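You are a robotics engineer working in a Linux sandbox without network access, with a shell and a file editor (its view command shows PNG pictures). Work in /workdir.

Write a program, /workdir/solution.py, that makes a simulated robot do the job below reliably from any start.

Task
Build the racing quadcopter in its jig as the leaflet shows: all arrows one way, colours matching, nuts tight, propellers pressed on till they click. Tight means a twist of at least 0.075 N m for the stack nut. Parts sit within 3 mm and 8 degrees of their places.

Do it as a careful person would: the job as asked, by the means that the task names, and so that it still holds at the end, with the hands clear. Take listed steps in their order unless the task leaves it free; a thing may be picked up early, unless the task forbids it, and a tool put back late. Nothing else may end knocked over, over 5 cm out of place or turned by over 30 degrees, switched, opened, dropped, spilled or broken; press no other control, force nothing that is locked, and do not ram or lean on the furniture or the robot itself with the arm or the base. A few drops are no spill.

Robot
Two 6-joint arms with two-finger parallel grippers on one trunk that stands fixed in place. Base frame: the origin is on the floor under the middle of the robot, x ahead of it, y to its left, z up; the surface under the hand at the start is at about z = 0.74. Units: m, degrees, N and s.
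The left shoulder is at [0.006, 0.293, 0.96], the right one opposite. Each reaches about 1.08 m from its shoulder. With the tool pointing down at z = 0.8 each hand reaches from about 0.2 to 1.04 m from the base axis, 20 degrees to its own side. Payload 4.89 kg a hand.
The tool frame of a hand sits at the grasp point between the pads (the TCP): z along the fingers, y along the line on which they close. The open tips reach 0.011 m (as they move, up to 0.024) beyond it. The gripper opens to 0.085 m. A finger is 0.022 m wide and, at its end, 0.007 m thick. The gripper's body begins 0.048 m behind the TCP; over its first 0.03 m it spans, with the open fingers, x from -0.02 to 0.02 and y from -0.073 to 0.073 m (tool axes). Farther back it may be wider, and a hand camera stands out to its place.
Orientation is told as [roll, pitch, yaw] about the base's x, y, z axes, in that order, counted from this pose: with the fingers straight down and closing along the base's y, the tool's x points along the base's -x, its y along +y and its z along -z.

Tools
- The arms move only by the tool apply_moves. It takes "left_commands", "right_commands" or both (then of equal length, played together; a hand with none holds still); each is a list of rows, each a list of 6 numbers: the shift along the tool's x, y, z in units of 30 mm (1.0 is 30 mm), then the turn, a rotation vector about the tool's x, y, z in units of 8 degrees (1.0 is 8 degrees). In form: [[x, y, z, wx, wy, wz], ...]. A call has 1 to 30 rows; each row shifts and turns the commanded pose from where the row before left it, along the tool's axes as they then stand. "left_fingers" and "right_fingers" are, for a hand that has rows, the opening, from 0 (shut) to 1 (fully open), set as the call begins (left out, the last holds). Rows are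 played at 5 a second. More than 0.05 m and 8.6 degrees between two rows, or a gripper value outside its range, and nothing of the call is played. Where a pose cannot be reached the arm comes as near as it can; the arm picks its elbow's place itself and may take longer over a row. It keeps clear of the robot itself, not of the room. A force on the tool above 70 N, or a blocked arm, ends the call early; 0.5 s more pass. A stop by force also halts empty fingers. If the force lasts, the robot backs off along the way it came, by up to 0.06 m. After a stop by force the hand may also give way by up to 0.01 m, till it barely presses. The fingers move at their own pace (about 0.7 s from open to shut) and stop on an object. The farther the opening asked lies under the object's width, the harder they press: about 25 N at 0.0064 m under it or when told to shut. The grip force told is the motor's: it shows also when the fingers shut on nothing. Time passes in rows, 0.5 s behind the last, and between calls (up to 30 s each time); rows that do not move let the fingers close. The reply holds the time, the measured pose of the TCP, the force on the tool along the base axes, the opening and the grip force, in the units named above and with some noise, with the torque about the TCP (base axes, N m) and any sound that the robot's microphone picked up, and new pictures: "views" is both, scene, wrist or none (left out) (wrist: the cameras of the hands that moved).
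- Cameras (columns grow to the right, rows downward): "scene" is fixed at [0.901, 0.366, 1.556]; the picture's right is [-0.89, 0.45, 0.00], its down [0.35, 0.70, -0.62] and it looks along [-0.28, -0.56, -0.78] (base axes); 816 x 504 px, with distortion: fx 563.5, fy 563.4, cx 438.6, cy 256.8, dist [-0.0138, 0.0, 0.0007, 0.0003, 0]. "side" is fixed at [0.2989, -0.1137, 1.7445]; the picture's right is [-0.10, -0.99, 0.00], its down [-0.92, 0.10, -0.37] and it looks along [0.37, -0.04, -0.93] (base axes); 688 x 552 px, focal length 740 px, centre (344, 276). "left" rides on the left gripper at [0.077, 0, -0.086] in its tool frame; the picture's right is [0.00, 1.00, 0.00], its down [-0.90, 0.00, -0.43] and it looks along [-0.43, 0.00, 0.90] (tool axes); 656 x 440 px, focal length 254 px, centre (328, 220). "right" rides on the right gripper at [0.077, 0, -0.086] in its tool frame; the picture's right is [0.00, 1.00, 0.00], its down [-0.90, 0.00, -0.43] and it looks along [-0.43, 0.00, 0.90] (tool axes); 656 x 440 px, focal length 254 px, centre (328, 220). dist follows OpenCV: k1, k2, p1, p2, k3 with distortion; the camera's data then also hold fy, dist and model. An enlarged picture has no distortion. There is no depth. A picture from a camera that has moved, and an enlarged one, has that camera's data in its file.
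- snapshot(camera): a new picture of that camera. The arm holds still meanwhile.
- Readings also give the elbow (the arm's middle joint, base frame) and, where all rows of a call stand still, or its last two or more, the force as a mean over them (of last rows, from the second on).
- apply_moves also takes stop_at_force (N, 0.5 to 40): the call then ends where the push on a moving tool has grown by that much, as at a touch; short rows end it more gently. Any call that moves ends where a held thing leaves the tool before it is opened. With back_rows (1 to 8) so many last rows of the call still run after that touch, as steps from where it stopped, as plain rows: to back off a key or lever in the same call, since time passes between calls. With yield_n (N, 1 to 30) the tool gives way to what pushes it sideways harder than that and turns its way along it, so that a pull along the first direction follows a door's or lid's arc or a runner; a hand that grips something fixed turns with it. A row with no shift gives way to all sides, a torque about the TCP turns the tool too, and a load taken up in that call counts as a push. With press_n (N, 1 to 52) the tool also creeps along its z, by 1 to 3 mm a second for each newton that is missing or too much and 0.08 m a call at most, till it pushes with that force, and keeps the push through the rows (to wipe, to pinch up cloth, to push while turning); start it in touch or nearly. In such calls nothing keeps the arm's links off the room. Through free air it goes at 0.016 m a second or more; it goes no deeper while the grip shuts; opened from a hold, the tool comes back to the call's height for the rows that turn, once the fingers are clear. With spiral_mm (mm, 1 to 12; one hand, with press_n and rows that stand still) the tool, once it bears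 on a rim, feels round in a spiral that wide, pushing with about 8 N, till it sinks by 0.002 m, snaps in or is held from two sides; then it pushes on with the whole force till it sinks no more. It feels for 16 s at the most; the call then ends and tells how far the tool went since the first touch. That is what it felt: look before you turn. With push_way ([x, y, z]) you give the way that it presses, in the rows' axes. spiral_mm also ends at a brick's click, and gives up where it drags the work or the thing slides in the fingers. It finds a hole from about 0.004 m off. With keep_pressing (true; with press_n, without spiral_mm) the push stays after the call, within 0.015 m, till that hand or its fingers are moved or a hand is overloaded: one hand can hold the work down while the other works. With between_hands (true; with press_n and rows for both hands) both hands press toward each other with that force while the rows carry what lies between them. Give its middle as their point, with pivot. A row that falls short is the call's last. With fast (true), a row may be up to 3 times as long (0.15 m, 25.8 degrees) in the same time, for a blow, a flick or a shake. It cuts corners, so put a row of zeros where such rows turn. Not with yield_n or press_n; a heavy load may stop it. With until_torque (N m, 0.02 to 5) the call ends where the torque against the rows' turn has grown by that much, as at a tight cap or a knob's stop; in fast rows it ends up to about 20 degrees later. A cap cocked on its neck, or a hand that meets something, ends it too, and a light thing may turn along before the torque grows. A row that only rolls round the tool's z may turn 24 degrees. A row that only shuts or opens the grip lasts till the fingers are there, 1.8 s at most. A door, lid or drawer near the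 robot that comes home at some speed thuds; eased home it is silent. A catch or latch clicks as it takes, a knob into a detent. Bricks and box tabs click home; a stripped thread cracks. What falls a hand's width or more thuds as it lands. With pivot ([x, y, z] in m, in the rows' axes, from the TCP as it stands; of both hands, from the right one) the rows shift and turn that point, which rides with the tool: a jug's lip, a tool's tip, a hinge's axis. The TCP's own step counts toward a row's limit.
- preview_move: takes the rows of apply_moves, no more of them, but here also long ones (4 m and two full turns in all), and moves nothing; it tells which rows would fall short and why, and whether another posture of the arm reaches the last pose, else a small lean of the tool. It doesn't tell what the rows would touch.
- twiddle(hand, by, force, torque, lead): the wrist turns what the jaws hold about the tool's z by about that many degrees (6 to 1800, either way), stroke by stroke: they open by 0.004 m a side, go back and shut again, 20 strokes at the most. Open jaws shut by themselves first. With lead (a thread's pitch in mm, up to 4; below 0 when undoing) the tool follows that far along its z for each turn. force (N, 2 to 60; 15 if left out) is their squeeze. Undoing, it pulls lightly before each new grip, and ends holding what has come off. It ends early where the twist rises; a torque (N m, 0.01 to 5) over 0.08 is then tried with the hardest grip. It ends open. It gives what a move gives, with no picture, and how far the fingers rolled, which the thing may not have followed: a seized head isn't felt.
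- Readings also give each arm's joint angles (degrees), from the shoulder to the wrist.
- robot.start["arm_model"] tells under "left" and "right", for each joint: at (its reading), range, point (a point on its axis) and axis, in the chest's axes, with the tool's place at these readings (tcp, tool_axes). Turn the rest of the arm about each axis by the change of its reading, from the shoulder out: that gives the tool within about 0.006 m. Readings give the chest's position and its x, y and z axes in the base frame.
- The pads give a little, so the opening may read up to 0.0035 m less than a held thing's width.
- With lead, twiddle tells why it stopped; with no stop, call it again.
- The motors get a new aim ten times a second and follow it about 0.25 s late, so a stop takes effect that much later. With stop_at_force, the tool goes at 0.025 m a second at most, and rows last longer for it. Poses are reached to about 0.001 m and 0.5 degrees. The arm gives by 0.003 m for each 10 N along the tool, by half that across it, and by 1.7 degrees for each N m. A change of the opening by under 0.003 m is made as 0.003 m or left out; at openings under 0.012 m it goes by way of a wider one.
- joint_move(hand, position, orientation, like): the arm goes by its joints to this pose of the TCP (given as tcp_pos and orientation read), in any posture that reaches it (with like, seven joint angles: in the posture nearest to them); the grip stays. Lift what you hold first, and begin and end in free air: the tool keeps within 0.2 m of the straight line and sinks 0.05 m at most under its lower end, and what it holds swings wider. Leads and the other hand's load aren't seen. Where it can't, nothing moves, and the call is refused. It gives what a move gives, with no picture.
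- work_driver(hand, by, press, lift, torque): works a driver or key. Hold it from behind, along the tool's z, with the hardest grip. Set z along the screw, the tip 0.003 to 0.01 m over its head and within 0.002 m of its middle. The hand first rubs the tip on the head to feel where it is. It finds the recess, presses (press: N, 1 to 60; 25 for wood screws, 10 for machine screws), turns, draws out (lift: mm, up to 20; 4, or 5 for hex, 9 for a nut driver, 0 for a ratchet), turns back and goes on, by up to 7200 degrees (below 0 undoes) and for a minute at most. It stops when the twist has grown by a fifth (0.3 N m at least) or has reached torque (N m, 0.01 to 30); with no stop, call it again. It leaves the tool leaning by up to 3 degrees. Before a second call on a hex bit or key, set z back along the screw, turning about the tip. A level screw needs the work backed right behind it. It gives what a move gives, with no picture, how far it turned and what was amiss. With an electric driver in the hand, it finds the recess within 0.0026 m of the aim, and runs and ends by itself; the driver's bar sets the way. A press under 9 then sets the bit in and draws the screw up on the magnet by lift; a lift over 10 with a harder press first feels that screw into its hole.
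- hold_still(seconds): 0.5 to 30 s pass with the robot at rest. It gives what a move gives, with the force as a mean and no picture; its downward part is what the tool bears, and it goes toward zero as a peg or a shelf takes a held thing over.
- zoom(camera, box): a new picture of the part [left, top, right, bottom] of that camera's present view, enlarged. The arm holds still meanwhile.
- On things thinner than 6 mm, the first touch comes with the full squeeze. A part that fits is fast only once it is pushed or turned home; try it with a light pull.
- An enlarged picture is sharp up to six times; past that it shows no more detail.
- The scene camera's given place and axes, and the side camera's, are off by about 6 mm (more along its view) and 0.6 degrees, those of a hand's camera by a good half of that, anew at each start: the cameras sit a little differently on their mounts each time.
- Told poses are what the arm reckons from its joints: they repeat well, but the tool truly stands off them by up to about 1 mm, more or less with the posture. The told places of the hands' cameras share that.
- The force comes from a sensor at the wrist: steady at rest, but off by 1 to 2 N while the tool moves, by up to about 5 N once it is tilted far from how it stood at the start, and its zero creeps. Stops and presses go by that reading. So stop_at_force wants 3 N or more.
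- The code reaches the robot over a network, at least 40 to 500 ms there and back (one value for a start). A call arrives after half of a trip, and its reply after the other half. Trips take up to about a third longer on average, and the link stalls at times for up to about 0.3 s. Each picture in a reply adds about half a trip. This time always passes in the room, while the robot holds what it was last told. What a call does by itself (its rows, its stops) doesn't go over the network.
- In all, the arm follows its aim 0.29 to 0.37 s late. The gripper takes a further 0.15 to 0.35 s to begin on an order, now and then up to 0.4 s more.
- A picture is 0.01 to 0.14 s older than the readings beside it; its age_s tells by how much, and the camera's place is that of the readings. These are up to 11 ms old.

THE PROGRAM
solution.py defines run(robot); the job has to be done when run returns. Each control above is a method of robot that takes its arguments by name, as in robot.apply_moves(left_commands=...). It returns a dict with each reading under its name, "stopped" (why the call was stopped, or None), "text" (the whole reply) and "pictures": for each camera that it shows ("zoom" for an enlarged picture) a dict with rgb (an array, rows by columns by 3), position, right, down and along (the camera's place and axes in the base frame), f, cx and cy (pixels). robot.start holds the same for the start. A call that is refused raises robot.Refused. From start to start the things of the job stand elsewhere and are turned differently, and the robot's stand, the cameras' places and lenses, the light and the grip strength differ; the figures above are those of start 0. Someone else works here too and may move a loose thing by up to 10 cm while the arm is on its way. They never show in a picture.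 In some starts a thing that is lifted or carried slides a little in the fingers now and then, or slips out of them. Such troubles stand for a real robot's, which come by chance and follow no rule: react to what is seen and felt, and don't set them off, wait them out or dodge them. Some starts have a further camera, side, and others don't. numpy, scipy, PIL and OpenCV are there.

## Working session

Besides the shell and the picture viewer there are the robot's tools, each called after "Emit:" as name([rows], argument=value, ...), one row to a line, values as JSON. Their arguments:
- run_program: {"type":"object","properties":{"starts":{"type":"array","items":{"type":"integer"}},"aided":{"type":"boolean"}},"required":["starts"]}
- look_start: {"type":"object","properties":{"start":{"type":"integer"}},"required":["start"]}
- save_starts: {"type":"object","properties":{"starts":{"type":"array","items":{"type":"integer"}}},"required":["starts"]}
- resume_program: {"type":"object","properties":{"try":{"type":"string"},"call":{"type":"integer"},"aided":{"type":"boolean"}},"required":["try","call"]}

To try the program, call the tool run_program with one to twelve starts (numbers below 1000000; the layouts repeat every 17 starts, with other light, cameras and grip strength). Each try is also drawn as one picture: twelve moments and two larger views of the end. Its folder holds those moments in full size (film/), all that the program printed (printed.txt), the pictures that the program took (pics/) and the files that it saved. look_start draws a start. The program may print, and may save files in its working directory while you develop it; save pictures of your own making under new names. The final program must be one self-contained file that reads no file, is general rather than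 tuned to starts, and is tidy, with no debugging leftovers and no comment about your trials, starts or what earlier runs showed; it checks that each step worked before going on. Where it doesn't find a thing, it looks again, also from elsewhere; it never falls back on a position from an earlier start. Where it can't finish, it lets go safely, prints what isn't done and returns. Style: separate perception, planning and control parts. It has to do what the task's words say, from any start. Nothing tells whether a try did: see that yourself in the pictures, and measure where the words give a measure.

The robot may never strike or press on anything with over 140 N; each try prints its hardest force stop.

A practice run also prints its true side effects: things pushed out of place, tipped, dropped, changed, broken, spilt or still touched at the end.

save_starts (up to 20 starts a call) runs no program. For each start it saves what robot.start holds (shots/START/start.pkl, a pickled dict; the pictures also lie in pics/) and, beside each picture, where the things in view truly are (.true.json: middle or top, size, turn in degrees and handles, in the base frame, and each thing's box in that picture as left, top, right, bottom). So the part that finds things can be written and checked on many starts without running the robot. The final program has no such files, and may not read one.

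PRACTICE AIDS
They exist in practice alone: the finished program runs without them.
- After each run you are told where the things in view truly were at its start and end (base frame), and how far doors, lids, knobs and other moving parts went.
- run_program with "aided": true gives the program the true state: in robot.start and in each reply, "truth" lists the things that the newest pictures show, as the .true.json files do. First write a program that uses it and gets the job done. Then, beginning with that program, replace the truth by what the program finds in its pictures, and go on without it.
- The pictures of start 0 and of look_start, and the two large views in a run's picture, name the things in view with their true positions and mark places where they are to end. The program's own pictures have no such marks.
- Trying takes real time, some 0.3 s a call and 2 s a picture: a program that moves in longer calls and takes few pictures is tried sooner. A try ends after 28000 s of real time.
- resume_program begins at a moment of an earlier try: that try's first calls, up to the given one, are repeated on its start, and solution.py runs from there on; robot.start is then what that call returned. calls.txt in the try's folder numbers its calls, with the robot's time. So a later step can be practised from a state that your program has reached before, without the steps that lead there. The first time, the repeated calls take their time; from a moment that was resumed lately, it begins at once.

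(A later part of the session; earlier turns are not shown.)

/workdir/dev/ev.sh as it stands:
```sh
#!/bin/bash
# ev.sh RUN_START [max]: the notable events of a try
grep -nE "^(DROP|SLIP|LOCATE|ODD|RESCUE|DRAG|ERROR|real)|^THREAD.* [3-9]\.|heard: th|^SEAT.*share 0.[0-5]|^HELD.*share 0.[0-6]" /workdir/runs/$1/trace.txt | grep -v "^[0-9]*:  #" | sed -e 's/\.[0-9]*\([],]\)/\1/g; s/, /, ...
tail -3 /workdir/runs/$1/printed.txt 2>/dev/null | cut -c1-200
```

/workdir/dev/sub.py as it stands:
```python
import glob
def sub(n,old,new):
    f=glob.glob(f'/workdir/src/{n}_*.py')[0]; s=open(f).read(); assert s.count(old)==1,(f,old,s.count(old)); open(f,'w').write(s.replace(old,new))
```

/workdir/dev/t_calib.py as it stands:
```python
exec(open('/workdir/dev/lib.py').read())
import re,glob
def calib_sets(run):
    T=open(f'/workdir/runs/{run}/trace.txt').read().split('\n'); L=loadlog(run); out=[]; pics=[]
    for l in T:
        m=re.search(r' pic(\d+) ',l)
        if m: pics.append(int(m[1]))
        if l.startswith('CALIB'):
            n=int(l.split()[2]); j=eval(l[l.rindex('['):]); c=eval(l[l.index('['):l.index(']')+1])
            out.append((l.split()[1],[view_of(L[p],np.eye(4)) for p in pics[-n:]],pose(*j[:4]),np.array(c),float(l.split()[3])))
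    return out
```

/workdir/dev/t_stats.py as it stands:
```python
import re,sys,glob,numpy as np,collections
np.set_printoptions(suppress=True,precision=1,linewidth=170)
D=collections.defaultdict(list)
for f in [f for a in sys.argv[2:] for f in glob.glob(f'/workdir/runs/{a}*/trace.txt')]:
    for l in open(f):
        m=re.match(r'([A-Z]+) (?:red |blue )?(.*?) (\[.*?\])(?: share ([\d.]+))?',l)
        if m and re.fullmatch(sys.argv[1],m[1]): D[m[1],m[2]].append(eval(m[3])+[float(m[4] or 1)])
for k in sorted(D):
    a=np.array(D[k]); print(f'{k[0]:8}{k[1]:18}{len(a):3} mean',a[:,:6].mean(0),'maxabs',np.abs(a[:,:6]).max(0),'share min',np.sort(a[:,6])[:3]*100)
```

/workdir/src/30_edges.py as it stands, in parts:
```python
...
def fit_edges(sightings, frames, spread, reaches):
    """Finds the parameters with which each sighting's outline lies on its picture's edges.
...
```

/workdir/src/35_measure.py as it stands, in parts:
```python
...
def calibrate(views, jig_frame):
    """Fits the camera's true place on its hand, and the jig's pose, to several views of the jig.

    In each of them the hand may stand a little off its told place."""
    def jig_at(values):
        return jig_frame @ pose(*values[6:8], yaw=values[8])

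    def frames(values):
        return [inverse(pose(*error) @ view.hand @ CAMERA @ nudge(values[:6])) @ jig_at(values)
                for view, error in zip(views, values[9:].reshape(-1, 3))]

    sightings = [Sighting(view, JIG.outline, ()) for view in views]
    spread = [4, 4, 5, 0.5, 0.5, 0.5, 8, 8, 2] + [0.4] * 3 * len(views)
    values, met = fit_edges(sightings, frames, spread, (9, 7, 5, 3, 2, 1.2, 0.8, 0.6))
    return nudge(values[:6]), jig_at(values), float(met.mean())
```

```bash
cd /workdir; export OMP_NUM_THREADS=1 OPENBLAS_NUM_THREADS=1; cat > /tmp/e.py <<'E'
exec(open('/workdir/dev/sub.py').read())
sub('35','''    values, met = fit_edges(sightings, frames, spread, (9, 7, 5, 3, 2, 1.2, 0.8, 0.6))
''','''    fits = (fit_edges(sightings, frames, spread, (*coarse, 9, 7, 5, 3, 2, 1.2, 0.8, 0.6))
            for coarse in ((), (18, 15, 12, 9)))
    values, met = max(fits, key=lambda fit: fit[1].mean())
''')
E
python3 /tmp/e.py
(python3 dev/t_jig.py 1 033_start108 033_start109 033_start111 033_start112 > /tmp/j1.txt 2>&1 &) ; time python3 dev/t_jig.py 2 033_start113 033_start114 033_start115 033_start116 2>&1 | cut -c1-190; sleep 5; cut -c1-190 /tmp/j1.txt
```

```text
110 [[0.98], [0.92], [0.96]]
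start113 [  3.8  -5.9 -14.4  -0.5  -0.4   0.5] merit 0.97 off [-0.5  6.5  0.6] | 0.98 0.1 0.02 | 0.98 0.2 0.07
start113 [ 5.2 -6.1 13.1  0.7 -0.6  0.5] merit 0.97 off [-0.4  8.4  0.5] | 0.98 0.1 0.01 | 0.98 0.2 0.06
start113 [ 4.8  7.3 16.3  0.7  0.5  0.5] merit 0.98 off [ 9.6 -4.2  0.3] | 0.98 0.1 0.01 | 0.98 0.1 0.02
start114 [-5.1  5.6 14.7 -0.8  0.6  0.8] merit 0.98 off [  4.4 -15.7   0.7] | 0.99 0.0 0.01 | 0.98 0.0 0.04
start114 [-4.9  5.6 16.4 -0.5 -0.4  0.7] merit 0.98 off [ -3.3 -15.3   0.8] | 0.99 0.0 0.01 | 0.98 0.4 0.19
start114 [-5.9 -6.6 14.6 -0.5 -0.5  0.5] merit 0.98 off [-7.9 -4.   0.6] | 0.99 0.0 0.01 | 0.98 0.3 0.13
start115 [-3.9 -5.3 14.4 -0.7  0.6  0.9] merit 0.99 off [ 3.2 -3.6  0.6] | 0.98 0.1 0.03 | 0.98 0.1 0.06
start115 [ 4.4  6.3 15.7 -0.4  0.5  0.9] merit 0.99 off [ 12.7 -11.1   0.7] | 0.98 0.0 0.03 | 0.98 0.3 0.12
start115 [ -6.9  -3.9 -13.3  -0.9  -0.6  -0.6] merit 0.99 off [-12.7  -1.9  -0.4] | 0.98 0.1 0.02 | 0.98 0.1 0.04
start116 [ -4.1   4.3 -16.5   0.6   0.7   0.5] merit 0.98 off [1.2 5.5 0.4] | 0.99 0.0 0.01 | 0.98 0.2 0.05
start116 [-5.8  6.6 16.2 -0.5  0.6 -0.7] merit 0.98 off [ -0.  -13.9  -0.9] | 0.99 0.1 0.03 | 0.98 1.0 0.55
start116 [ 6.  -3.8 15.8 -0.7 -0.6  0.6] merit 0.99 off [ 4.  -5.   0.7] | 0.99 0.1 0.02 | 0.98 0.7 0.31
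110 [[0.98], [0.92], [0.96]]
start108 [ -7.4   4.7 -15.5   0.8  -0.6  -0.7] merit 0.98 off [-14.    3.1  -0.5] | 0.99 0.1 0.02 | 0.98 0.2 0.09
start108 [-4.7  5.3 15.5  0.6 -0.5 -0.5] merit 0.98 off [-8.  -7.2 -0.4] | 0.99 0.1 0.02 | 0.98 0.1 0.05
start108 [ -7.4  -6.5 -11.7  -0.5  -0.5   0.9] merit 0.98 off [-9.9  2.1  0.9] | 0.99 0.1 0.02 | 0.98 0.5 0.33
start109 [ 7.2 -3.6 16.1 -0.6  0.4 -0.7] merit 0.99 off [10.3 -3.8 -0.8] | 0.99 0.0 0.03 | 0.99 0.1 0.04
start109 [-5.6  5.6 12.1 -0.5 -0.8  0.7] merit 0.99 off [ -8.2 -13.7   0.9] | 0.99 0.0 0.03 | 0.99 0.3 0.15
start109 [  7.    7.  -14.9  -0.6  -0.5  -0.4] merit 0.99 off [ 3.4 -6.4 -0.3] | 0.99 0.0 0.01 | 0.99 0.2 0.05
start111 [ -4.3   6.1 -13.5   0.9   0.5  -0.6] merit 0.97 off [-2.5  3.2 -0.8] | 0.99 0.1 0.03 | 0.98 0.2 0.11
start111 [ 7.3  6.9 12.3  0.7 -0.5 -0.8] merit 0.97 off [ 3.5 -5.  -0.8] | 0.99 0.1 0.02 | 0.98 0.1 0.02
start111 [ 4.1  5.  12.6 -0.7  0.5  0.6] merit 0.97 off [ 11.4 -11.3   0.5] | 0.99 0.0 0.01 | 0.98 0.1 0.07
start112 [-5.   6.5 15.9  0.6 -0.8 -0.7] merit 0.99 off [-10.6  -9.3  -0.6] | 0.99 0.1 0.02 | 0.98 0.1 0.02
start112 [ -7.6  -4.5 -11.8   0.4   0.5  -0.8] merit 0.99 off [-6.7  8.8 -0.9] | 0.99 0.1 0.02 | 0.98 0.2 0.10
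start112 [ 5.3 -5.9 13.2 -0.8 -0.6 -0.6] merit 0.99 off [ 0.9 -4.4 -0.5] | 0.99 0.1 0.01 | 0.98 0.2 0.03
real	0m28.422s
user	0m27.007s
sys	0m0.933s
```

```bash
cd /workdir; python3 dev/build.py | tail -3; awk 'length>100' solution.py | head; cp -r src bak/src_034; python3 dev/build.py dev/trace.py dev/x_cases.py | tail -2
```

```text
built 2703 lines
unused: ['motor_arm_kind'] []
built 2776 lines
```

Emit:
run_program(starts=[110,112,115,119,120,121,122,123,124,125,126,127])

```text
start 110: the program ran to its end; ended at 1656 s after 663 calls; force stops 0; side effects: none; picture: runs/034_start110/film.png
truly, at the start (base frame, m): bottom plate middle [0.82, -0.171, 0.766], turned -93.0 degrees; motor arm middle [0.492, -0.098, 0.755], turned 155.0 degrees; spacer sleeve middle [0.643, -0.035, 0.746], turned -51.0 degrees; motor arm middle [0.677, 0.178, 0.755], turned -30.0 degrees; spacer sleeve middle [0.69, 0.082, 0.746], turned -5.0 degrees; motor arm middle [0.901, 0.158, 0.755], turned -43.0 degrees; spacer sleeve middle [0.754, 0.053, 0.746], turned -145.0 degrees; motor arm middle [0.929, 0.015, 0.755], turned 6.0 degrees; spacer sleeve middle [0.629, -0.002, 0.746], turned -177.0 degrees; speed controller middle [0.745, -0.039, 0.744], turned 98.0 degrees; flight controller middle [0.777, -0.317, 0.746], turned 103.0 degrees; top plate middle [0.718, -0.397, 0.747], turned -88.0 degrees; push-on propeller middle [0.479, -0.304, 0.746], turned -69.0 degrees; stack nut middle [0.599, -0.055, 0.746], turned 61.0 degrees; push-on propeller middle [0.474, -0.398, 0.746], turned -54.0 degrees; stack nut middle [0.803, -0.526, 0.746], turned 178.0 degrees
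truly, at the end (base frame, m): bottom plate middle [0.664, -0.184, 0.788], turned -103.0 degrees; motor arm middle [0.698, -0.236, 0.78], turned -58.0 degrees; spacer sleeve middle [0.68, -0.206, 0.784], turned -65.0 degrees; motor arm middle [0.611, -0.215, 0.78], turned -148.0 degrees; spacer sleeve middle [0.688, -0.167, 0.784], turned -18.0 degrees; motor arm middle [0.63, -0.128, 0.78], turned 123.0 degrees; spacer sleeve middle [0.65, -0.158, 0.784], turned -156.0 degrees; motor arm middle [0.718, -0.148, 0.78], turned 33.0 degrees; spacer sleeve middle [0.641, -0.197, 0.784], turned 170.0 degrees; speed controller middle [0.665, -0.182, 0.774], turned -103.0 degrees; flight controller middle [0.665, -0.182, 0.796], turned -103.0 degrees; top plate middle [0.665, -0.182, 0.799], turned -103.0 degrees; push-on propeller middle [0.722, -0.275, 0.795], turned -58.0 degrees; stack nut middle [0.65, -0.158, 0.814], turned 11.0 degrees; push-on propeller middle [0.571, -0.24, 0.795], turned 32.0 degrees; stack nut middle [0.641, -0.197, 0.814], turned -148.0 degrees

start 112: the program ran to its end; ended at 1608 s after 656 calls; force stops 0; side effects: none; picture: runs/034_start112/film.png
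truly, at the start (base frame, m): bottom plate middle [0.89, -0.124, 0.766], turned -91.0 degrees; motor arm middle [0.645, 0.001, 0.755], turned -85.0 degrees; spacer sleeve middle [0.589, -0.203, 0.746], turned -154.0 degrees; motor arm middle [0.771, -0.002, 0.755], turned 128.0 degrees; spacer sleeve middle [0.747, -0.348, 0.746], turned -150.0 degrees; motor arm middle [0.887, 0.025, 0.755], turned 73.0 degrees; spacer sleeve middle [0.969, -0.049, 0.746], turned 1.0 degrees; motor arm middle [0.854, 0.151, 0.755], turned 179.0 degrees; spacer sleeve middle [0.694, 0.091, 0.746], turned -54.0 degrees; speed controller middle [0.615, -0.351, 0.744], turned 163.0 degrees; flight controller middle [0.847, -0.31, 0.746], turned -117.0 degrees; top plate middle [0.833, -0.599, 0.747], turned 115.0 degrees; push-on propeller middle [0.423, -0.38, 0.746], turned -154.0 degrees; stack nut middle [0.853, -0.48, 0.746], turned -45.0 degrees; push-on propeller middle [0.449, -0.521, 0.746], turned 38.0 degrees; stack nut middle [0.753, -0.44, 0.746], turned 73.0 degrees
truly, at the end (base frame, m): bottom plate middle [0.714, -0.234, 0.788], turned -102.0 degrees; motor arm middle [0.748, -0.285, 0.78], turned -58.0 degrees; spacer sleeve middle [0.73, -0.255, 0.784], turned -150.0 degrees; motor arm middle [0.661, -0.265, 0.78], turned -149.0 degrees; spacer sleeve middle [0.699, -0.208, 0.784], turned -132.0 degrees; motor arm middle [0.68, -0.178, 0.78], turned 122.0 degrees; spacer sleeve middle [0.738, -0.216, 0.784], turned -12.0 degrees; motor arm middle [0.768, -0.197, 0.78], turned 33.0 degrees; spacer sleeve middle [0.691, -0.247, 0.784], turned -80.0 degrees; speed controller middle [0.714, -0.231, 0.774], turned -102.0 degrees; flight controller middle [0.714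, -0.231, 0.796], turned -102.0 degrees; top plate middle [0.714, -0.231, 0.799], turned -102.0 degrees; push-on propeller middle [0.656, -0.138, 0.795], turned -58.0 degrees; stack nut middle [0.738, -0.216, 0.814], turned -25.0 degrees; push-on propeller middle [0.621, -0.289, 0.795], turned 31.0 degrees; stack nut middle [0.699, -0.208, 0.814], turned 92.0 degrees

start 115: the program ran to its end; ended at 1564 s after 612 calls; force stops 0; side effects: none; picture: runs/034_start115/film.png
truly, at the start (base frame, m): bottom plate middle [0.849, -0.108, 0.766], turned -98.0 degrees; motor arm middle [0.702, 0.132, 0.755], turned 73.0 degrees; spacer sleeve middle [0.615, 0.2, 0.746], turned 47.0 degrees; motor arm middle [0.476, -0.078, 0.755], turned -53.0 degrees; spacer sleeve middle [0.696, -0.036, 0.746], turned -107.0 degrees; motor arm middle [0.833, 0.07, 0.755], turned 101.0 degrees; spacer sleeve middle [0.619, 0.031, 0.746], turned 35.0 degrees; motor arm middle [0.482, 0.072, 0.755], turned -32.0 degrees; spacer sleeve middle [0.773, -0.036, 0.746], turned -154.0 degrees; speed controller middle [0.825, -0.222, 0.744], turned -89.0 degrees; flight controller middle [0.771, -0.387, 0.746], turned -80.0 degrees; top plate middle [0.377, -0.35, 0.747], turned -40.0 degrees; push-on propeller middle [0.455, -0.241, 0.746], turned 176.0 degrees; stack nut middle [0.777, -0.497, 0.746], turned 72.0 degrees; push-on propeller middle [0.584, -0.332, 0.746], turned 90.0 degrees; stack nut middle [0.489, -0.402, 0.746], turned 7.0 degrees
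truly, at the end (base frame, m): bottom plate middle [0.664, -0.184, 0.788], turned -102.0 degrees; motor arm middle [0.699, -0.235, 0.78], turned -58.0 degrees; spacer sleeve middle [0.688, -0.165, 0.784], turned 20.0 degrees; motor arm middle [0.611, -0.215, 0.78], turned -148.0 degrees; spacer sleeve middle [0.68, -0.204, 0.784], turned -119.0 degrees; motor arm middle [0.63, -0.128, 0.78], turned 122.0 degrees; spacer sleeve middle [0.649, -0.157, 0.784], turned 23.0 degrees; motor arm middle [0.718, -0.147, 0.78], turned 32.0 degrees; spacer sleeve middle [0.641, -0.196, 0.784], turned -165.0 degrees; speed controller middle [0.665, -0.181, 0.774], turned -102.0 degrees; flight controller middle [0.665, -0.181, 0.796], turned -101.0 degrees; top plate middle [0.665, -0.181, 0.799], turned -103.0 degrees; push-on propeller middle [0.723, -0.275, 0.795], turned 122.0 degrees; stack nut middle [0.688, -0.166, 0.814], turned 114.0 degrees; push-on propeller middle [0.572, -0.24, 0.795], turned 32.0 degrees; stack nut middle [0.649, -0.158, 0.814], turned 49.0 degrees

start 119: the program ran to its end; ended at 1885 s after 642 calls; force stops 0; side effects: none; picture: runs/034_start119/film.png
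truly, at the start (base frame, m): bottom plate middle [0.818, -0.085, 0.766], turned -101.0 degrees; motor arm middle [0.456, -0.094, 0.755], turned 73.0 degrees; spacer sleeve middle [0.622, 0.19, 0.746], turned -41.0 degrees; motor arm middle [0.688, 0.129, 0.755], turned -86.0 degrees; spacer sleeve middle [0.783, -0.298, 0.746], turned 159.0 degrees; motor arm middle [0.815, 0.016, 0.755], turned 11.0 degrees; spacer sleeve middle [0.721, -0.066, 0.746], turned -89.0 degrees; motor arm middle [0.613, -0.024, 0.755], turned -8.0 degrees; spacer sleeve middle [0.803, 0.102, 0.746], turned -28.0 degrees; speed controller middle [0.745, -0.362, 0.744], turned -91.0 degrees; flight controller middle [0.788, -0.449, 0.746], turned -178.0 degrees; top plate middle [0.493, -0.365, 0.747], turned 21.0 degrees; push-on propeller middle [0.617, -0.438, 0.746], turned 162.0 degrees; stack nut middle [0.688, -0.591, 0.746], turned -9.0 degrees; push-on propeller middle [0.532, -0.556, 0.746], turned 167.0 degrees; stack nut middle [0.543, -0.186, 0.746], turned -10.0 degrees
truly, at the end (base frame, m): bottom plate middle [0.664, -0.183, 0.788], turned -102.0 degrees; motor arm middle [0.699, -0.235, 0.78], turned -58.0 degrees; spacer sleeve middle [0.688, -0.166, 0.784], turned -66.0 degrees; motor arm middle [0.718, -0.147, 0.78], turned 32.0 degrees; spacer sleeve middle [0.641, -0.197, 0.784], turned 178.0 degrees; motor arm middle [0.63, -0.128, 0.78], turned 122.0 degrees; spacer sleeve middle [0.68, -0.205, 0.784], turned -115.0 degrees; motor arm middle [0.611, -0.215, 0.78], turned -148.0 degrees; spacer sleeve middle [0.649, -0.158, 0.784], turned -37.0 degrees; speed controller middle [0.664, -0.182, 0.774], turned -101.0 degrees; flight controller middle [0.664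, -0.181, 0.796], turned -102.0 degrees; top plate middle [0.664, -0.181, 0.799], turned -102.0 degrees; push-on propeller middle [0.723, -0.275, 0.795], turned 122.0 degrees; stack nut middle [0.688, -0.166, 0.814], turned 25.0 degrees; push-on propeller middle [0.757, -0.122, 0.795], turned -148.0 degrees; stack nut middle [0.68, -0.205, 0.814], turned 15.0 degrees

start 120: the program ran to its end; ended at 1683 s after 654 calls; force stops 0; side effects: none; picture: runs/034_start120/film.png
truly, at the start (base frame, m): bottom plate middle [0.884, -0.106, 0.766], turned -96.0 degrees; motor arm middle [0.564, 0.095, 0.755], turned -77.0 degrees; spacer sleeve middle [0.659, 0.242, 0.746], turned 144.0 degrees; motor arm middle [0.849, 0.163, 0.755], turned -174.0 degrees; spacer sleeve middle [0.634, -0.007, 0.746], turned -85.0 degrees; motor arm middle [0.935, 0.064, 0.755], turned -64.0 degrees; spacer sleeve middle [0.701, 0.027, 0.746], turned -37.0 degrees; motor arm middle [0.802, -0.022, 0.755], turned -70.0 degrees; spacer sleeve middle [0.639, -0.037, 0.746], turned 122.0 degrees; speed controller middle [0.878, -0.219, 0.744], turned -103.0 degrees; flight controller middle [0.573, -0.286, 0.746], turned -39.0 degrees; top plate middle [0.787, -0.434, 0.747], turned 79.0 degrees; push-on propeller middle [0.81, -0.322, 0.746], turned -59.0 degrees; stack nut middle [0.565, -0.142, 0.746], turned -52.0 degrees; push-on propeller middle [0.495, -0.429, 0.746], turned -172.0 degrees; stack nut middle [0.693, -0.319, 0.746], turned -59.0 degrees
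truly, at the end (base frame, m): bottom plate middle [0.714, -0.184, 0.788], turned -102.0 degrees; motor arm middle [0.748, -0.235, 0.78], turned -59.0 degrees; spacer sleeve middle [0.738, -0.166, 0.784], turned 117.0 degrees; motor arm middle [0.768, -0.148, 0.78], turned 32.0 degrees; spacer sleeve middle [0.69, -0.197, 0.784], turned -96.0 degrees; motor arm middle [0.68, -0.128, 0.78], turned 122.0 degrees; spacer sleeve middle [0.699, -0.158, 0.784], turned -49.0 degrees; motor arm middle [0.661, -0.215, 0.78], turned -147.0 degrees; spacer sleeve middle [0.729, -0.205, 0.784], turned 93.0 degrees; speed controller middle [0.714, -0.181, 0.774], turned -103.0 degrees; flight controller middle [0.714, -0.181, 0.796], turned -102.0 degrees; top plate middle [0.714, -0.181, 0.799], turned -102.0 degrees; push-on propeller middle [0.655, -0.088, 0.795], turned -58.0 degrees; stack nut middle [0.699, -0.158, 0.814], turned -47.0 degrees; push-on propeller middle [0.622, -0.24, 0.795], turned -147.0 degrees; stack nut middle [0.73, -0.205, 0.814], turned -29.0 degrees

start 121: the program ran to its end; ended at 1785 s after 703 calls; force stops 0; side effects: none; picture: runs/034_start121/film.png
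truly, at the start (base frame, m): bottom plate middle [0.847, -0.11, 0.766], turned -101.0 degrees; motor arm middle [0.569, -0.056, 0.755], turned -103.0 degrees; spacer sleeve middle [0.807, -0.011, 0.746], turned -11.0 degrees; motor arm middle [0.685, 0.094, 0.755], turned 35.0 degrees; spacer sleeve middle [0.53, 0.052, 0.746], turned -74.0 degrees; motor arm middle [1.009, 0.05, 0.755], turned 136.0 degrees; spacer sleeve middle [0.486, -0.018, 0.746], turned -140.0 degrees; motor arm middle [0.841, 0.115, 0.755], turned 89.0 degrees; spacer sleeve middle [0.736, -0.062, 0.746], turned 164.0 degrees; speed controller middle [0.81, -0.236, 0.744], turned -122.0 degrees; flight controller middle [0.777, -0.334, 0.746], turned -75.0 degrees; top plate middle [0.629, -0.314, 0.747], turned 17.0 degrees; push-on propeller middle [0.797, -0.476, 0.746], turned -176.0 degrees; stack nut middle [0.382, -0.303, 0.746], turned 122.0 degrees; push-on propeller middle [0.471, -0.295, 0.746], turned -130.0 degrees; stack nut middle [0.58, -0.458, 0.746], turned 176.0 degrees
truly, at the end (base frame, m): bottom plate middle [0.664, -0.184, 0.788], turned -102.0 degrees; motor arm middle [0.699, -0.235, 0.78], turned -58.0 degrees; spacer sleeve middle [0.642, -0.197, 0.784], turned -25.0 degrees; motor arm middle [0.611, -0.215, 0.78], turned -149.0 degrees; spacer sleeve middle [0.689, -0.166, 0.784], turned -101.0 degrees; motor arm middle [0.63, -0.128, 0.78], turned 122.0 degrees; spacer sleeve middle [0.65, -0.158, 0.784], turned -152.0 degrees; motor arm middle [0.718, -0.148, 0.78], turned 32.0 degrees; spacer sleeve middle [0.681, -0.205, 0.784], turned 150.0 degrees; speed controller middle [0.665, -0.181, 0.774], turned -102.0 degrees; flight controller middle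 [0.665, -0.181, 0.796], turned -102.0 degrees; top plate middle [0.665, -0.181, 0.799], turned -102.0 degrees; push-on propeller middle [0.723, -0.275, 0.795], turned 122.0 degrees; stack nut middle [0.641, -0.197, 0.814], turned 147.0 degrees; push-on propeller middle [0.571, -0.239, 0.795], turned -149.0 degrees; stack nut middle [0.65, -0.158, 0.814], turned -146.0 degrees

start 122: the program ran to its end; ended at 1968 s after 706 calls; force stops 0; side effects: none; picture: runs/034_start122/film.png
truly, at the start (base frame, m): bottom plate middle [0.623, 0.028, 0.766], turned -83.0 degrees; motor arm middle [0.558, 0.289, 0.755], turned -124.0 degrees; spacer sleeve middle [0.52, -0.137, 0.746], turned 152.0 degrees; motor arm middle [0.715, 0.027, 0.755], turned -93.0 degrees; spacer sleeve middle [0.719, 0.189, 0.746], turned -95.0 degrees; motor arm middle [1.003, 0.085, 0.755], turned -179.0 degrees; spacer sleeve middle [0.808, -0.115, 0.746], turned 179.0 degrees; motor arm middle [0.796, 0.07, 0.755], turned 92.0 degrees; spacer sleeve middle [0.553, -0.058, 0.746], turned -105.0 degrees; speed controller middle [0.79, -0.212, 0.744], turned -99.0 degrees; flight controller middle [0.685, -0.336, 0.746], turned -162.0 degrees; top plate middle [0.78, -0.38, 0.747], turned -91.0 degrees; push-on propeller middle [0.363, -0.294, 0.746], turned -159.0 degrees; stack nut middle [0.467, -0.144, 0.746], turned 67.0 degrees; push-on propeller middle [0.752, -0.545, 0.746], turned -131.0 degrees; stack nut middle [0.75, -0.32, 0.746], turned -169.0 degrees
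truly, at the end (base frame, m): bottom plate middle [0.664, -0.184, 0.788], turned -101.0 degrees; motor arm middle [0.699, -0.235, 0.78], turned -58.0 degrees; spacer sleeve middle [0.68, -0.205, 0.784], turned 136.0 degrees; motor arm middle [0.612, -0.215, 0.78], turned -148.0 degrees; spacer sleeve middle [0.688, -0.166, 0.784], turned -121.0 degrees; motor arm middle [0.63, -0.128, 0.78], turned 122.0 degrees; spacer sleeve middle [0.641, -0.197, 0.784], turned 153.0 degrees; motor arm middle [0.718, -0.147, 0.78], turned 33.0 degrees; spacer sleeve middle [0.649, -0.158, 0.784], turned -116.0 degrees; speed controller middle [0.665, -0.181, 0.774], turned -101.0 degrees; flight controller middle [0.665, -0.181, 0.796], turned -101.0 degrees; top plate middle [0.665, -0.181, 0.799], turned -101.0 degrees; push-on propeller middle [0.724, -0.274, 0.795], turned 122.0 degrees; stack nut middle [0.649, -0.158, 0.814], turned 56.0 degrees; push-on propeller middle [0.757, -0.122, 0.795], turned -147.0 degrees; stack nut middle [0.68, -0.205, 0.814], turned -140.0 degrees

start 123: the program ran to its end; ended at 1586 s after 635 calls; force stops 0; side effects: none; picture: runs/034_start123/film.png
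truly, at the start (base frame, m): bottom plate middle [0.812, -0.059, 0.766], turned -89.0 degrees; motor arm middle [0.893, 0.091, 0.755], turned 144.0 degrees; spacer sleeve middle [0.798, -0.227, 0.746], turned 19.0 degrees; motor arm middle [0.605, 0.072, 0.755], turned 91.0 degrees; spacer sleeve middle [0.697, 0.095, 0.746], turned 160.0 degrees; motor arm middle [0.441, 0.035, 0.755], turned 111.0 degrees; spacer sleeve middle [0.757, -0.257, 0.746], turned 15.0 degrees; motor arm middle [0.787, 0.113, 0.755], turned 76.0 degrees; spacer sleeve middle [0.684, 0.233, 0.746], turned -80.0 degrees; speed controller middle [0.773, -0.585, 0.744], turned 116.0 degrees; flight controller middle [0.685, -0.376, 0.746], turned -83.0 degrees; top plate middle [0.783, -0.339, 0.747], turned -107.0 degrees; push-on propeller middle [0.638, -0.297, 0.746], turned 74.0 degrees; stack nut middle [0.737, -0.013, 0.746], turned -19.0 degrees; push-on propeller middle [0.45, -0.166, 0.746], turned -12.0 degrees; stack nut middle [0.766, -0.225, 0.746], turned -167.0 degrees
truly, at the end (base frame, m): bottom plate middle [0.664, -0.184, 0.788], turned -102.0 degrees; motor arm middle [0.63, -0.128, 0.78], turned 122.0 degrees; spacer sleeve middle [0.679, -0.205, 0.784], turned 21.0 degrees; motor arm middle [0.611, -0.215, 0.78], turned -148.0 degrees; spacer sleeve middle [0.64, -0.196, 0.784], turned 133.0 degrees; motor arm middle [0.698, -0.235, 0.78], turned -58.0 degrees; spacer sleeve middle [0.687, -0.166, 0.784], turned 17.0 degrees; motor arm middle [0.717, -0.147, 0.78], turned 32.0 degrees; spacer sleeve middle [0.649, -0.157, 0.784], turned -107.0 degrees; speed controller middle [0.664, -0.181, 0.774], turned -102.0 degrees; flight controller middle [0.664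, -0.181, 0.796], turned -102.0 degrees; top plate middle [0.664, -0.181, 0.799], turned -102.0 degrees; push-on propeller middle [0.605, -0.089, 0.795], turned 122.0 degrees; stack nut middle [0.679, -0.205, 0.814], turned -20.0 degrees; push-on propeller middle [0.571, -0.24, 0.795], turned 33.0 degrees; stack nut middle [0.688, -0.166, 0.814], turned -159.0 degrees

start 124: the program ran to its end; ended at 1642 s after 654 calls; force stops 0; side effects: none; picture: runs/034_start124/film.png
truly, at the start (base frame, m): bottom plate middle [0.882, -0.218, 0.766], turned -109.0 degrees; motor arm middle [0.745, 0.101, 0.755], turned 11.0 degrees; spacer sleeve middle [0.789, -0.029, 0.746], turned -163.0 degrees; motor arm middle [0.518, -0.078, 0.755], turned 173.0 degrees; spacer sleeve middle [0.522, -0.353, 0.746], turned 123.0 degrees; motor arm middle [0.929, -0.044, 0.755], turned -48.0 degrees; spacer sleeve middle [0.588, -0.262, 0.746], turned 91.0 degrees; motor arm middle [0.691, -0.111, 0.755], turned 162.0 degrees; spacer sleeve middle [0.595, -0.146, 0.746], turned -133.0 degrees; speed controller middle [0.88, -0.333, 0.744], turned -114.0 degrees; flight controller middle [0.824, -0.442, 0.746], turned -95.0 degrees; top plate middle [0.547, -0.44, 0.747], turned -17.0 degrees; push-on propeller middle [0.633, -0.584, 0.746], turned -3.0 degrees; stack nut middle [0.554, -0.246, 0.746], turned 171.0 degrees; push-on propeller middle [0.485, -0.59, 0.746], turned 31.0 degrees; stack nut middle [0.711, -0.392, 0.746], turned 139.0 degrees
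truly, at the end (base frame, m): bottom plate middle [0.714, -0.284, 0.788], turned -101.0 degrees; motor arm middle [0.748, -0.334, 0.78], turned -58.0 degrees; spacer sleeve middle [0.737, -0.265, 0.784], turned -173.0 degrees; motor arm middle [0.768, -0.248, 0.78], turned 32.0 degrees; spacer sleeve middle [0.698, -0.258, 0.784], turned 143.0 degrees; motor arm middle [0.68, -0.227, 0.78], turned 121.0 degrees; spacer sleeve middle [0.73, -0.305, 0.784], turned 94.0 degrees; motor arm middle [0.661, -0.315, 0.78], turned -148.0 degrees; spacer sleeve middle [0.691, -0.297, 0.784], turned -145.0 degrees; speed controller middle [0.714, -0.281, 0.774], turned -101.0 degrees; flight controller middle [0.714, -0.281, 0.796], turned -101.0 degrees; top plate middle [0.714, -0.281, 0.799], turned -102.0 degrees; push-on propeller middle [0.656, -0.188, 0.795], turned 122.0 degrees; stack nut middle [0.73, -0.305, 0.814], turned 163.0 degrees; push-on propeller middle [0.622, -0.34, 0.795], turned 32.0 degrees; stack nut middle [0.738, -0.266, 0.814], turned 160.0 degrees

start 125: the program ran to its end; ended at 1622 s after 633 calls; force stops 0; side effects: none; picture: runs/034_start125/film.png
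truly, at the start (base frame, m): bottom plate middle [0.822, -0.196, 0.766], turned -97.0 degrees; motor arm middle [0.497, 0.218, 0.755], turned 51.0 degrees; spacer sleeve middle [0.605, 0.115, 0.746], turned 170.0 degrees; motor arm middle [0.718, 0.1, 0.755], turned 78.0 degrees; spacer sleeve middle [0.957, 0.043, 0.746], turned 178.0 degrees; motor arm middle [0.896, 0.174, 0.755], turned -44.0 degrees; spacer sleeve middle [0.545, -0.032, 0.746], turned 163.0 degrees; motor arm middle [0.79, 0.137, 0.755], turned 81.0 degrees; spacer sleeve middle [0.555, 0.07, 0.746], turned -35.0 degrees; speed controller middle [0.684, -0.388, 0.744], turned 157.0 degrees; flight controller middle [0.638, -0.038, 0.746], turned -116.0 degrees; top plate middle [0.512, -0.566, 0.747], turned 14.0 degrees; push-on propeller middle [0.547, -0.324, 0.746], turned 172.0 degrees; stack nut middle [0.483, -0.111, 0.746], turned -53.0 degrees; push-on propeller middle [0.464, -0.447, 0.746], turned -110.0 degrees; stack nut middle [0.49, -0.067, 0.746], turned -125.0 degrees
truly, at the end (base frame, m): bottom plate middle [0.664, -0.184, 0.788], turned -101.0 degrees; motor arm middle [0.699, -0.235, 0.78], turned -58.0 degrees; spacer sleeve middle [0.648, -0.159, 0.784], turned 144.0 degrees; motor arm middle [0.611, -0.216, 0.78], turned -148.0 degrees; spacer sleeve middle [0.687, -0.166, 0.784], turned 167.0 degrees; motor arm middle [0.63, -0.128, 0.78], turned 122.0 degrees; spacer sleeve middle [0.68, -0.205, 0.784], turned 150.0 degrees; motor arm middle [0.717, -0.147, 0.78], turned 32.0 degrees; spacer sleeve middle [0.641, -0.198, 0.784], turned -60.0 degrees; speed controller middle [0.664, -0.182, 0.774], turned -101.0 degrees; flight controller middle [0.665,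 -0.182, 0.796], turned -101.0 degrees; top plate middle [0.664, -0.182, 0.799], turned -101.0 degrees; push-on propeller middle [0.723, -0.275, 0.795], turned 122.0 degrees; stack nut middle [0.649, -0.158, 0.814], turned -63.0 degrees; push-on propeller middle [0.572, -0.24, 0.795], turned -148.0 degrees; stack nut middle [0.641, -0.197, 0.814], turned -134.0 degrees

start 126: the program ran to its end; ended at 1752 s after 632 calls; force stops 0; side effects: none; picture: runs/034_start126/film.png
truly, at the start (base frame, m): bottom plate middle [0.878, -0.094, 0.766], turned -99.0 degrees; motor arm middle [0.6, 0.07, 0.755], turned 83.0 degrees; spacer sleeve middle [0.489, -0.202, 0.746], turned -167.0 degrees; motor arm middle [0.792, 0.035, 0.755], turned 75.0 degrees; spacer sleeve middle [0.548, -0.173, 0.746], turned -29.0 degrees; motor arm middle [0.701, 0.159, 0.755], turned -7.0 degrees; spacer sleeve middle [0.51, -0.093, 0.746], turned 59.0 degrees; motor arm middle [0.966, 0.027, 0.755], turned 173.0 degrees; spacer sleeve middle [0.846, -0.272, 0.746], turned -8.0 degrees; speed controller middle [0.746, -0.078, 0.744], turned 164.0 degrees; flight controller middle [0.815, -0.375, 0.746], turned -138.0 degrees; top plate middle [0.806, -0.467, 0.747], turned -179.0 degrees; push-on propeller middle [0.545, -0.634, 0.746], turned 37.0 degrees; stack nut middle [0.722, -0.377, 0.746], turned 146.0 degrees; push-on propeller middle [0.528, -0.415, 0.746], turned 72.0 degrees; stack nut middle [0.622, -0.125, 0.746], turned 48.0 degrees
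truly, at the end (base frame, m): bottom plate middle [0.714, -0.233, 0.788], turned -103.0 degrees; motor arm middle [0.748, -0.285, 0.78], turned -58.0 degrees; spacer sleeve middle [0.699, -0.207, 0.784], turned -164.0 degrees; motor arm middle [0.661, -0.265, 0.78], turned -147.0 degrees; spacer sleeve middle [0.691, -0.246, 0.784], turned -42.0 degrees; motor arm middle [0.681, -0.178, 0.78], turned 122.0 degrees; spacer sleeve middle [0.738, -0.216, 0.784], turned 46.0 degrees; motor arm middle [0.768, -0.197, 0.78], turned 32.0 degrees; spacer sleeve middle [0.729, -0.254, 0.784], turned -6.0 degrees; speed controller middle [0.714, -0.231, 0.774], turned -103.0 degrees; flight controller middle [0.714, -0.231, 0.796], turned -103.0 degrees; top plate middle [0.715, -0.231, 0.799], turned -103.0 degrees; push-on propeller middle [0.656, -0.138, 0.795], turned 122.0 degrees; stack nut middle [0.699, -0.207, 0.814], turned 169.0 degrees; push-on propeller middle [0.622, -0.29, 0.795], turned 33.0 degrees; stack nut middle [0.73, -0.255, 0.814], turned 52.0 degrees

start 127: the program ran to its end; ended at 1553 s after 615 calls; force stops 0; side effects: none; picture: runs/034_start127/film.png
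truly, at the start (base frame, m): bottom plate middle [0.82, -0.171, 0.766], turned -93.0 degrees; motor arm middle [0.492, -0.098, 0.755], turned 155.0 degrees; spacer sleeve middle [0.643, -0.035, 0.746], turned -51.0 degrees; motor arm middle [0.677, 0.178, 0.755], turned -30.0 degrees; spacer sleeve middle [0.69, 0.082, 0.746], turned -5.0 degrees; motor arm middle [0.901, 0.159, 0.755], turned -43.0 degrees; spacer sleeve middle [0.754, 0.053, 0.746], turned -145.0 degrees; motor arm middle [0.929, 0.016, 0.755], turned 6.0 degrees; spacer sleeve middle [0.629, -0.002, 0.746], turned -177.0 degrees; speed controller middle [0.745, -0.038, 0.744], turned 98.0 degrees; flight controller middle [0.777, -0.316, 0.746], turned 104.0 degrees; top plate middle [0.718, -0.396, 0.747], turned -88.0 degrees; push-on propeller middle [0.479, -0.304, 0.746], turned -69.0 degrees; stack nut middle [0.599, -0.055, 0.746], turned 61.0 degrees; push-on propeller middle [0.474, -0.398, 0.746], turned -54.0 degrees; stack nut middle [0.803, -0.525, 0.746], turned 178.0 degrees
truly, at the end (base frame, m): bottom plate middle [0.664, -0.184, 0.788], turned -102.0 degrees; motor arm middle [0.698, -0.235, 0.78], turned -58.0 degrees; spacer sleeve middle [0.679, -0.205, 0.784], turned -79.0 degrees; motor arm middle [0.611, -0.215, 0.78], turned -147.0 degrees; spacer sleeve middle [0.687, -0.166, 0.784], turned -18.0 degrees; motor arm middle [0.63, -0.128, 0.78], turned 122.0 degrees; spacer sleeve middle [0.648, -0.158, 0.784], turned -157.0 degrees; motor arm middle [0.717, -0.148, 0.78], turned 32.0 degrees; spacer sleeve middle [0.64, -0.197, 0.784], turned 170.0 degrees; speed controller middle [0.664, -0.182, 0.774], turned -102.0 degrees; flight controller middle [0.664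, -0.182, 0.796], turned -102.0 degrees; top plate middle [0.664, -0.182, 0.799], turned -102.0 degrees; push-on propeller middle [0.723, -0.275, 0.795], turned -58.0 degrees; stack nut middle [0.688, -0.166, 0.814], turned 34.0 degrees; push-on propeller middle [0.571, -0.24, 0.795], turned 32.0 degrees; stack nut middle [0.64, -0.197, 0.814], turned -148.0 degrees
```

```bash
cd /workdir; for d in runs/034_*; do echo "== $d $(grep -c . $d/printed.txt) $(head -c 300 $d/printed.txt)"; dev/ev.sh $(basename $d) 8 | cut -c1-170; done 2>&1 | head -110
```

```text
== runs/034_start110 0 
717:SLIP blue propeller [513,-332,777,71,-0,0]
725:LOCATE blue propeller [520,-351,751,-48,-68,80] tilt 106 e -0.12 f 0.06 b 0.01 s 0.32
727:LOCATE blue propeller [521,-352,747,-53,-59,76] tilt 97 e -0.16 f 0.08 b 0.00 s 0.34
732:ODD blue propeller [[500,-374]]
740:LOCATE blue propeller [500,-372,738,44,-0,0] tilt 0 e 0.60 f 1.28 b 0.00 s 0.98
846:real 2142
== runs/034_start112 0 
178:LOCATE blue motor arm [846,-129,738,124,0,-0] tilt 0 e 0.52 f 1.13 b 0.00 s 0.91
845:real 2036
== runs/034_start115 0 
788:real 1954
== runs/034_start119 0 
818:real 2279
== runs/034_start120 0 
842:real 2059
== runs/034_start121 0 
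222:SLIP red motor arm [865,-157,788,90,-0,0]
230:LOCATE red motor arm [643,-195,768,121,-43,92] tilt 102 e -0.38 f -0.67 b 0.21 s 0.20
232:LOCATE red motor arm [643,-195,768,121,-43,92] tilt 102 e -0.38 f -0.67 b 0.21 s 0.20
237:ODD red motor arm [[863,-85],[941,-25],[972,-19],[1099,-40]]
245:LOCATE red motor arm [867,-159,739,94,0,-0] tilt 0 e 0.53 f 1.15 b 0.00 s 0.90
476:SLIP flight controller [730,-228,816,-95,-0,0]
484:LOCATE flight controller [778,-259,744,-116,2,9] tilt 10 e 0.40 f 1.24 b 0.04 s 0.92
486:RESCUE flight controller right [783,-260,772,-116,2,9] [828,-29,768,17,0,0] 0 cant 0 out 0
== runs/034_start122 0 
355:HELD speed controller [-0,-0,-1,-0,0,0] s 0.06
359:SLIP speed controller [675,-132,831,-102,-0,0]
367:LOCATE speed controller [691,-117,762,-103,-29,7] tilt 31 e 0.49 f 0.87 b 0.14 s 0.92
369:RESCUE speed controller right [688,-130,790,-103,9,-2] [725,3,765,-6,3,31] 8 cant 0 out 0
389:LOCATE speed controller [702,5,741,-6,0,0] tilt 0 e 0.49 f 1.36 b 0.00 s 0.95
901:real 2507
== runs/034_start123 0 
818:real 1943
== runs/034_start124 0 
834:real 2113
== runs/034_start125 0 
816:real 2030
== runs/034_start126 0 
804:real 2229
== runs/034_start127 0 
791:real 1993
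```

```bash
cd /workdir; python3 dev/t_stats.py 'SEAT|DEPTH|HELD|TARGET|CONFIRM|GRASP' 034 | cut -c1-200 | head -70; ls runs/034_start119 runs/034_start119/film
```

```text
CONFIRM bottom plate       12 mean [-0.5  0.6 -0.   0.   0.   0. ] maxabs [1.6 2.1 0.  0.5 0.  0. ] share min [83. 85. 88.]
CONFIRM flight controller  13 mean [-0.3  0.  -0.   0.1  0.   0. ] maxabs [0.7 1.4 0.  0.6 0.  0. ] share min [90. 93. 97.]
CONFIRM motor arm          70 mean [ 0.1  0.2 -0.  -0.1  0.   0. ] maxabs [2.9 7.9 0.  6.2 0.  0. ] share min [17. 81. 83.]
CONFIRM propeller          58 mean [ 0.3 -0.2  0.   0.1  0.   0. ] maxabs [1.3 1.4 0.  0.8 0.  0. ] share min [89. 89. 91.]
CONFIRM spacer sleeve      52 mean [0.5 0.2 0.  0.  0.  0. ] maxabs [1.9 1.8 0.  0.  0.  0. ] share min [81. 86. 87.]
CONFIRM speed controller   18 mean [-0.3 -0.2 -0.   0.1  0.   0. ] maxabs [2.3 1.7 0.1 0.4 0.  0. ] share min [97. 98. 98.]
CONFIRM stack nut          56 mean [0.4 0.3 0.  0.  0.  0. ] maxabs [2.3 2.7 0.  0.  0.  0. ] share min [87. 87. 88.]
CONFIRM top plate          14 mean [ 0.1  0.4 -0.   0.1  0.   0. ] maxabs [1.3 1.7 0.  0.6 0.  0. ] share min [80. 84. 88.]
DEPTH   bottom plate       12 mean [-0.2  0.3  0.3  0.   0.   0.1] maxabs [0.6 0.6 0.7 0.2 0.2 0.3] share min [100. 100. 100.]
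DEPTH   flight controller  12 mean [ 0.2  0.  -0.5 -0.1  0.  -0. ] maxabs [0.7 0.5 1.2 0.4 0.3 0.3] share min [100. 100. 100.]
DEPTH   motor arm          48 mean [ 0.   0.   0.4  0.  -0.   0. ] maxabs [0.7 1.1 1.1 0.4 0.3 0.4] share min [100. 100. 100.]
DEPTH   propeller          48 mean [ 0.2  0.1  0.7  0.  -0.  -0.1] maxabs [0.8 0.9 1.4 0.4 0.4 0.5] share min [100. 100. 100.]
DEPTH   spacer sleeve      48 mean [ 0.1  0.  -0.  -0.  -0.  -0. ] maxabs [0.8 0.7 1.6 0.3 0.3 0.3] share min [100. 100. 100.]
DEPTH   speed controller   12 mean [ 0.2 -0.2  0.3 -0.  -0.1  0.1] maxabs [1.1 0.8 0.8 0.4 0.3 0.2] share min [100. 100. 100.]
DEPTH   stack nut          48 mean [ 0.1 -0.   4.8  0.  -0.  -0. ] maxabs [0.8 0.6 5.6 0.4 0.4 0.5] share min [100. 100. 100.]
DEPTH   top plate          12 mean [ 0.   0.2 -0.9 -0.  -0.1  0.1] maxabs [0.4 1.  1.3 0.3 0.3 0.3] share min [100. 100. 100.]
GRASP   bottom plate       12 mean [-0.  -0.1 -0.   0.1  0.   0. ] maxabs [0.6 0.4 0.1 0.5 0.  0. ] share min [81. 83. 84.]
GRASP   flight controller  13 mean [-0.1 -0.   0.  -0.   0.   0. ] maxabs [0.4 0.4 0.  0.4 0.  0. ] share min [89. 92. 98.]
GRASP   motor arm          69 mean [-0.   0.1 -0.   0.   0.   0. ] maxabs [0.7 1.4 0.  0.8 0.  0. ] share min [69. 73. 74.]
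GRASP   propeller          58 mean [-0.  0.  0. -0.  0.  0.] maxabs [0.8 0.4 0.  0.4 0.  0. ] share min [70. 80. 84.]
GRASP   spacer sleeve      52 mean [0.  0.1 0.  0.  0.  0. ] maxabs [0.6 0.5 0.  0.  0.  0. ] share min [72. 74. 79.]
GRASP   speed controller   18 mean [ 0.  -0.1 -0.   0.   0.   0. ] maxabs [0.4 0.4 0.1 0.4 0.  0. ] share min [84. 88. 96.]
GRASP   stack nut          56 mean [0.  0.1 0.  0.  0.  0. ] maxabs [0.7 0.8 0.  0.  0.  0. ] share min [44. 50. 93.]
GRASP   top plate          14 mean [-0.  0. -0.  0.  0.  0.] maxabs [0.5 0.4 0.1 0.5 0.  0. ] share min [71. 74. 79.]
HELD    bottom plate       12 mean [-0.   0.1 -0.3 -0.   0.1  0.1] maxabs [0.1 0.1 0.9 0.3 0.2 0.3] share min [87. 89. 90.]
HELD    flight controller  12 mean [-0.   0.1 -0.5  0.   0.  -0. ] maxabs [0.4 0.3 3.8 0.2 0.3 0.6] share min [92. 93. 97.]
HELD    motor arm          96 mean [ 0.1  0.  -0.3 -0.  -0.  -0. ] maxabs [1.2 3.5 7.8 2.  1.1 3.9] share min [80. 80. 81.]
HELD    propeller          48 mean [-0.   0.  -0.1 -0.1  0.5 -0. ] maxabs [ 0.7  0.2  1.  12.6  1.9  1.3] share min [84. 84. 86.]
HELD    spacer sleeve      48 mean [ 0.  -0.  -0.1  0.   0.   0. ] maxabs [0.3 1.2 1.8 0.  0.  0. ] share min [77. 79. 83.]
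HELD    speed controller   13 mean [-0.1 -0.  -0.3  0.  -0.1 -0.1] maxabs [0.2 0.2 1.7 0.2 0.2 0.3] share min [ 6. 92. 93.]
HELD    stack nut          48 mean [ 0.  0. -0.  0.  0.  0.] maxabs [0.2 0.2 1.4 0.  0.  0. ] share min [88. 89. 93.]
HELD    top plate          12 mean [ 0.   0.  -0.2 -0.1  0.  -0.1] maxabs [0.3 0.1 0.6 0.2 0.4 0.8] share min [96. 99. 99.]
SEAT    bottom plate       12 mean [-0.2  0.   0.5  0.  -0.   0.2] maxabs [0.7 0.7 1.1 0.4 0.3 0.4] share min [87. 89. 90.]
SEAT    flight controller  12 mean [ 0.1 -0.   0.2 -0.1 -0.2 -0. ] maxabs [0.6 0.7 0.7 0.5 0.5 0.2] share min [93. 96. 97.]
SEAT    motor arm          48 mean [ 0.  -0.1  0.5  0.  -0.1  0.2] maxabs [0.9 1.2 1.3 0.4 0.8 0.8] share min [85. 87. 88.]
SEAT    propeller          48 mean [ -0.   -0.   -0.7 -18.5   0.1  -0. ] maxabs [  1.3   1.    2.  180.    1.4   1.1] share min [89. 90. 91.]
SEAT    spacer sleeve      48 mean [-0.   0.   0.1 32.2  0.   0. ] maxabs [ 1.2  1.1  0.3 90.2  0.   0. ] share min [76. 78. 80.]
SEAT    speed controller   12 mean [ 0.1  0.2  0.3 -0.1  0.1 -0.2] maxabs [0.8 0.8 0.6 0.7 0.6 0.5] share min [92. 97. 98.]
SEAT    stack nut          48 mean [ 0.1 -0.2  0.2  0.   0.   0. ] maxabs [1.2 1.9 0.6 0.  0.  0. ] share min [82. 86. 87.]
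SEAT    top plate          12 mean [ 0.1 -0.  -0.6 -0.  -0.1 -0.4] maxabs [0.8 0.8 1.3 0.6 0.4 0.8] share min [89. 90. 92.]
TARGET  bottom plate      180 mean [ 0.1 -0.   0.3  0.   0.   0. ] maxabs [1.6 2.  1.7 1.8 0.  0. ] share min [69. 70. 80.]
TARGET  jig                12 mean [ 0.1  0.2 -0.1 -0.   0.   0. ] maxabs [0.5 0.6 0.5 0.  0.  0. ] share min [ 83.  96. 100.]
TARGET  motor arm          48 mean [-0.4  0.5  0.1 -0.5  0.   0. ] maxabs [3.6 1.6 0.3 2.4 0.  0. ] share min [80. 80. 81.]
runs/034_start119:
calls.txt
cases.pkl.gz
film
film.png
log.pkl
pics
printed.txt
solution.py
trace.txt

runs/034_start119/film:
00_0s.png
01_39s.png
02_93s.png
03_145s.png
04_211s.png
05_359s.png
06_497s.png
07_766s.png
08_971s.png
09_1265s.png
10_1696s.png
11_1885s.png
```

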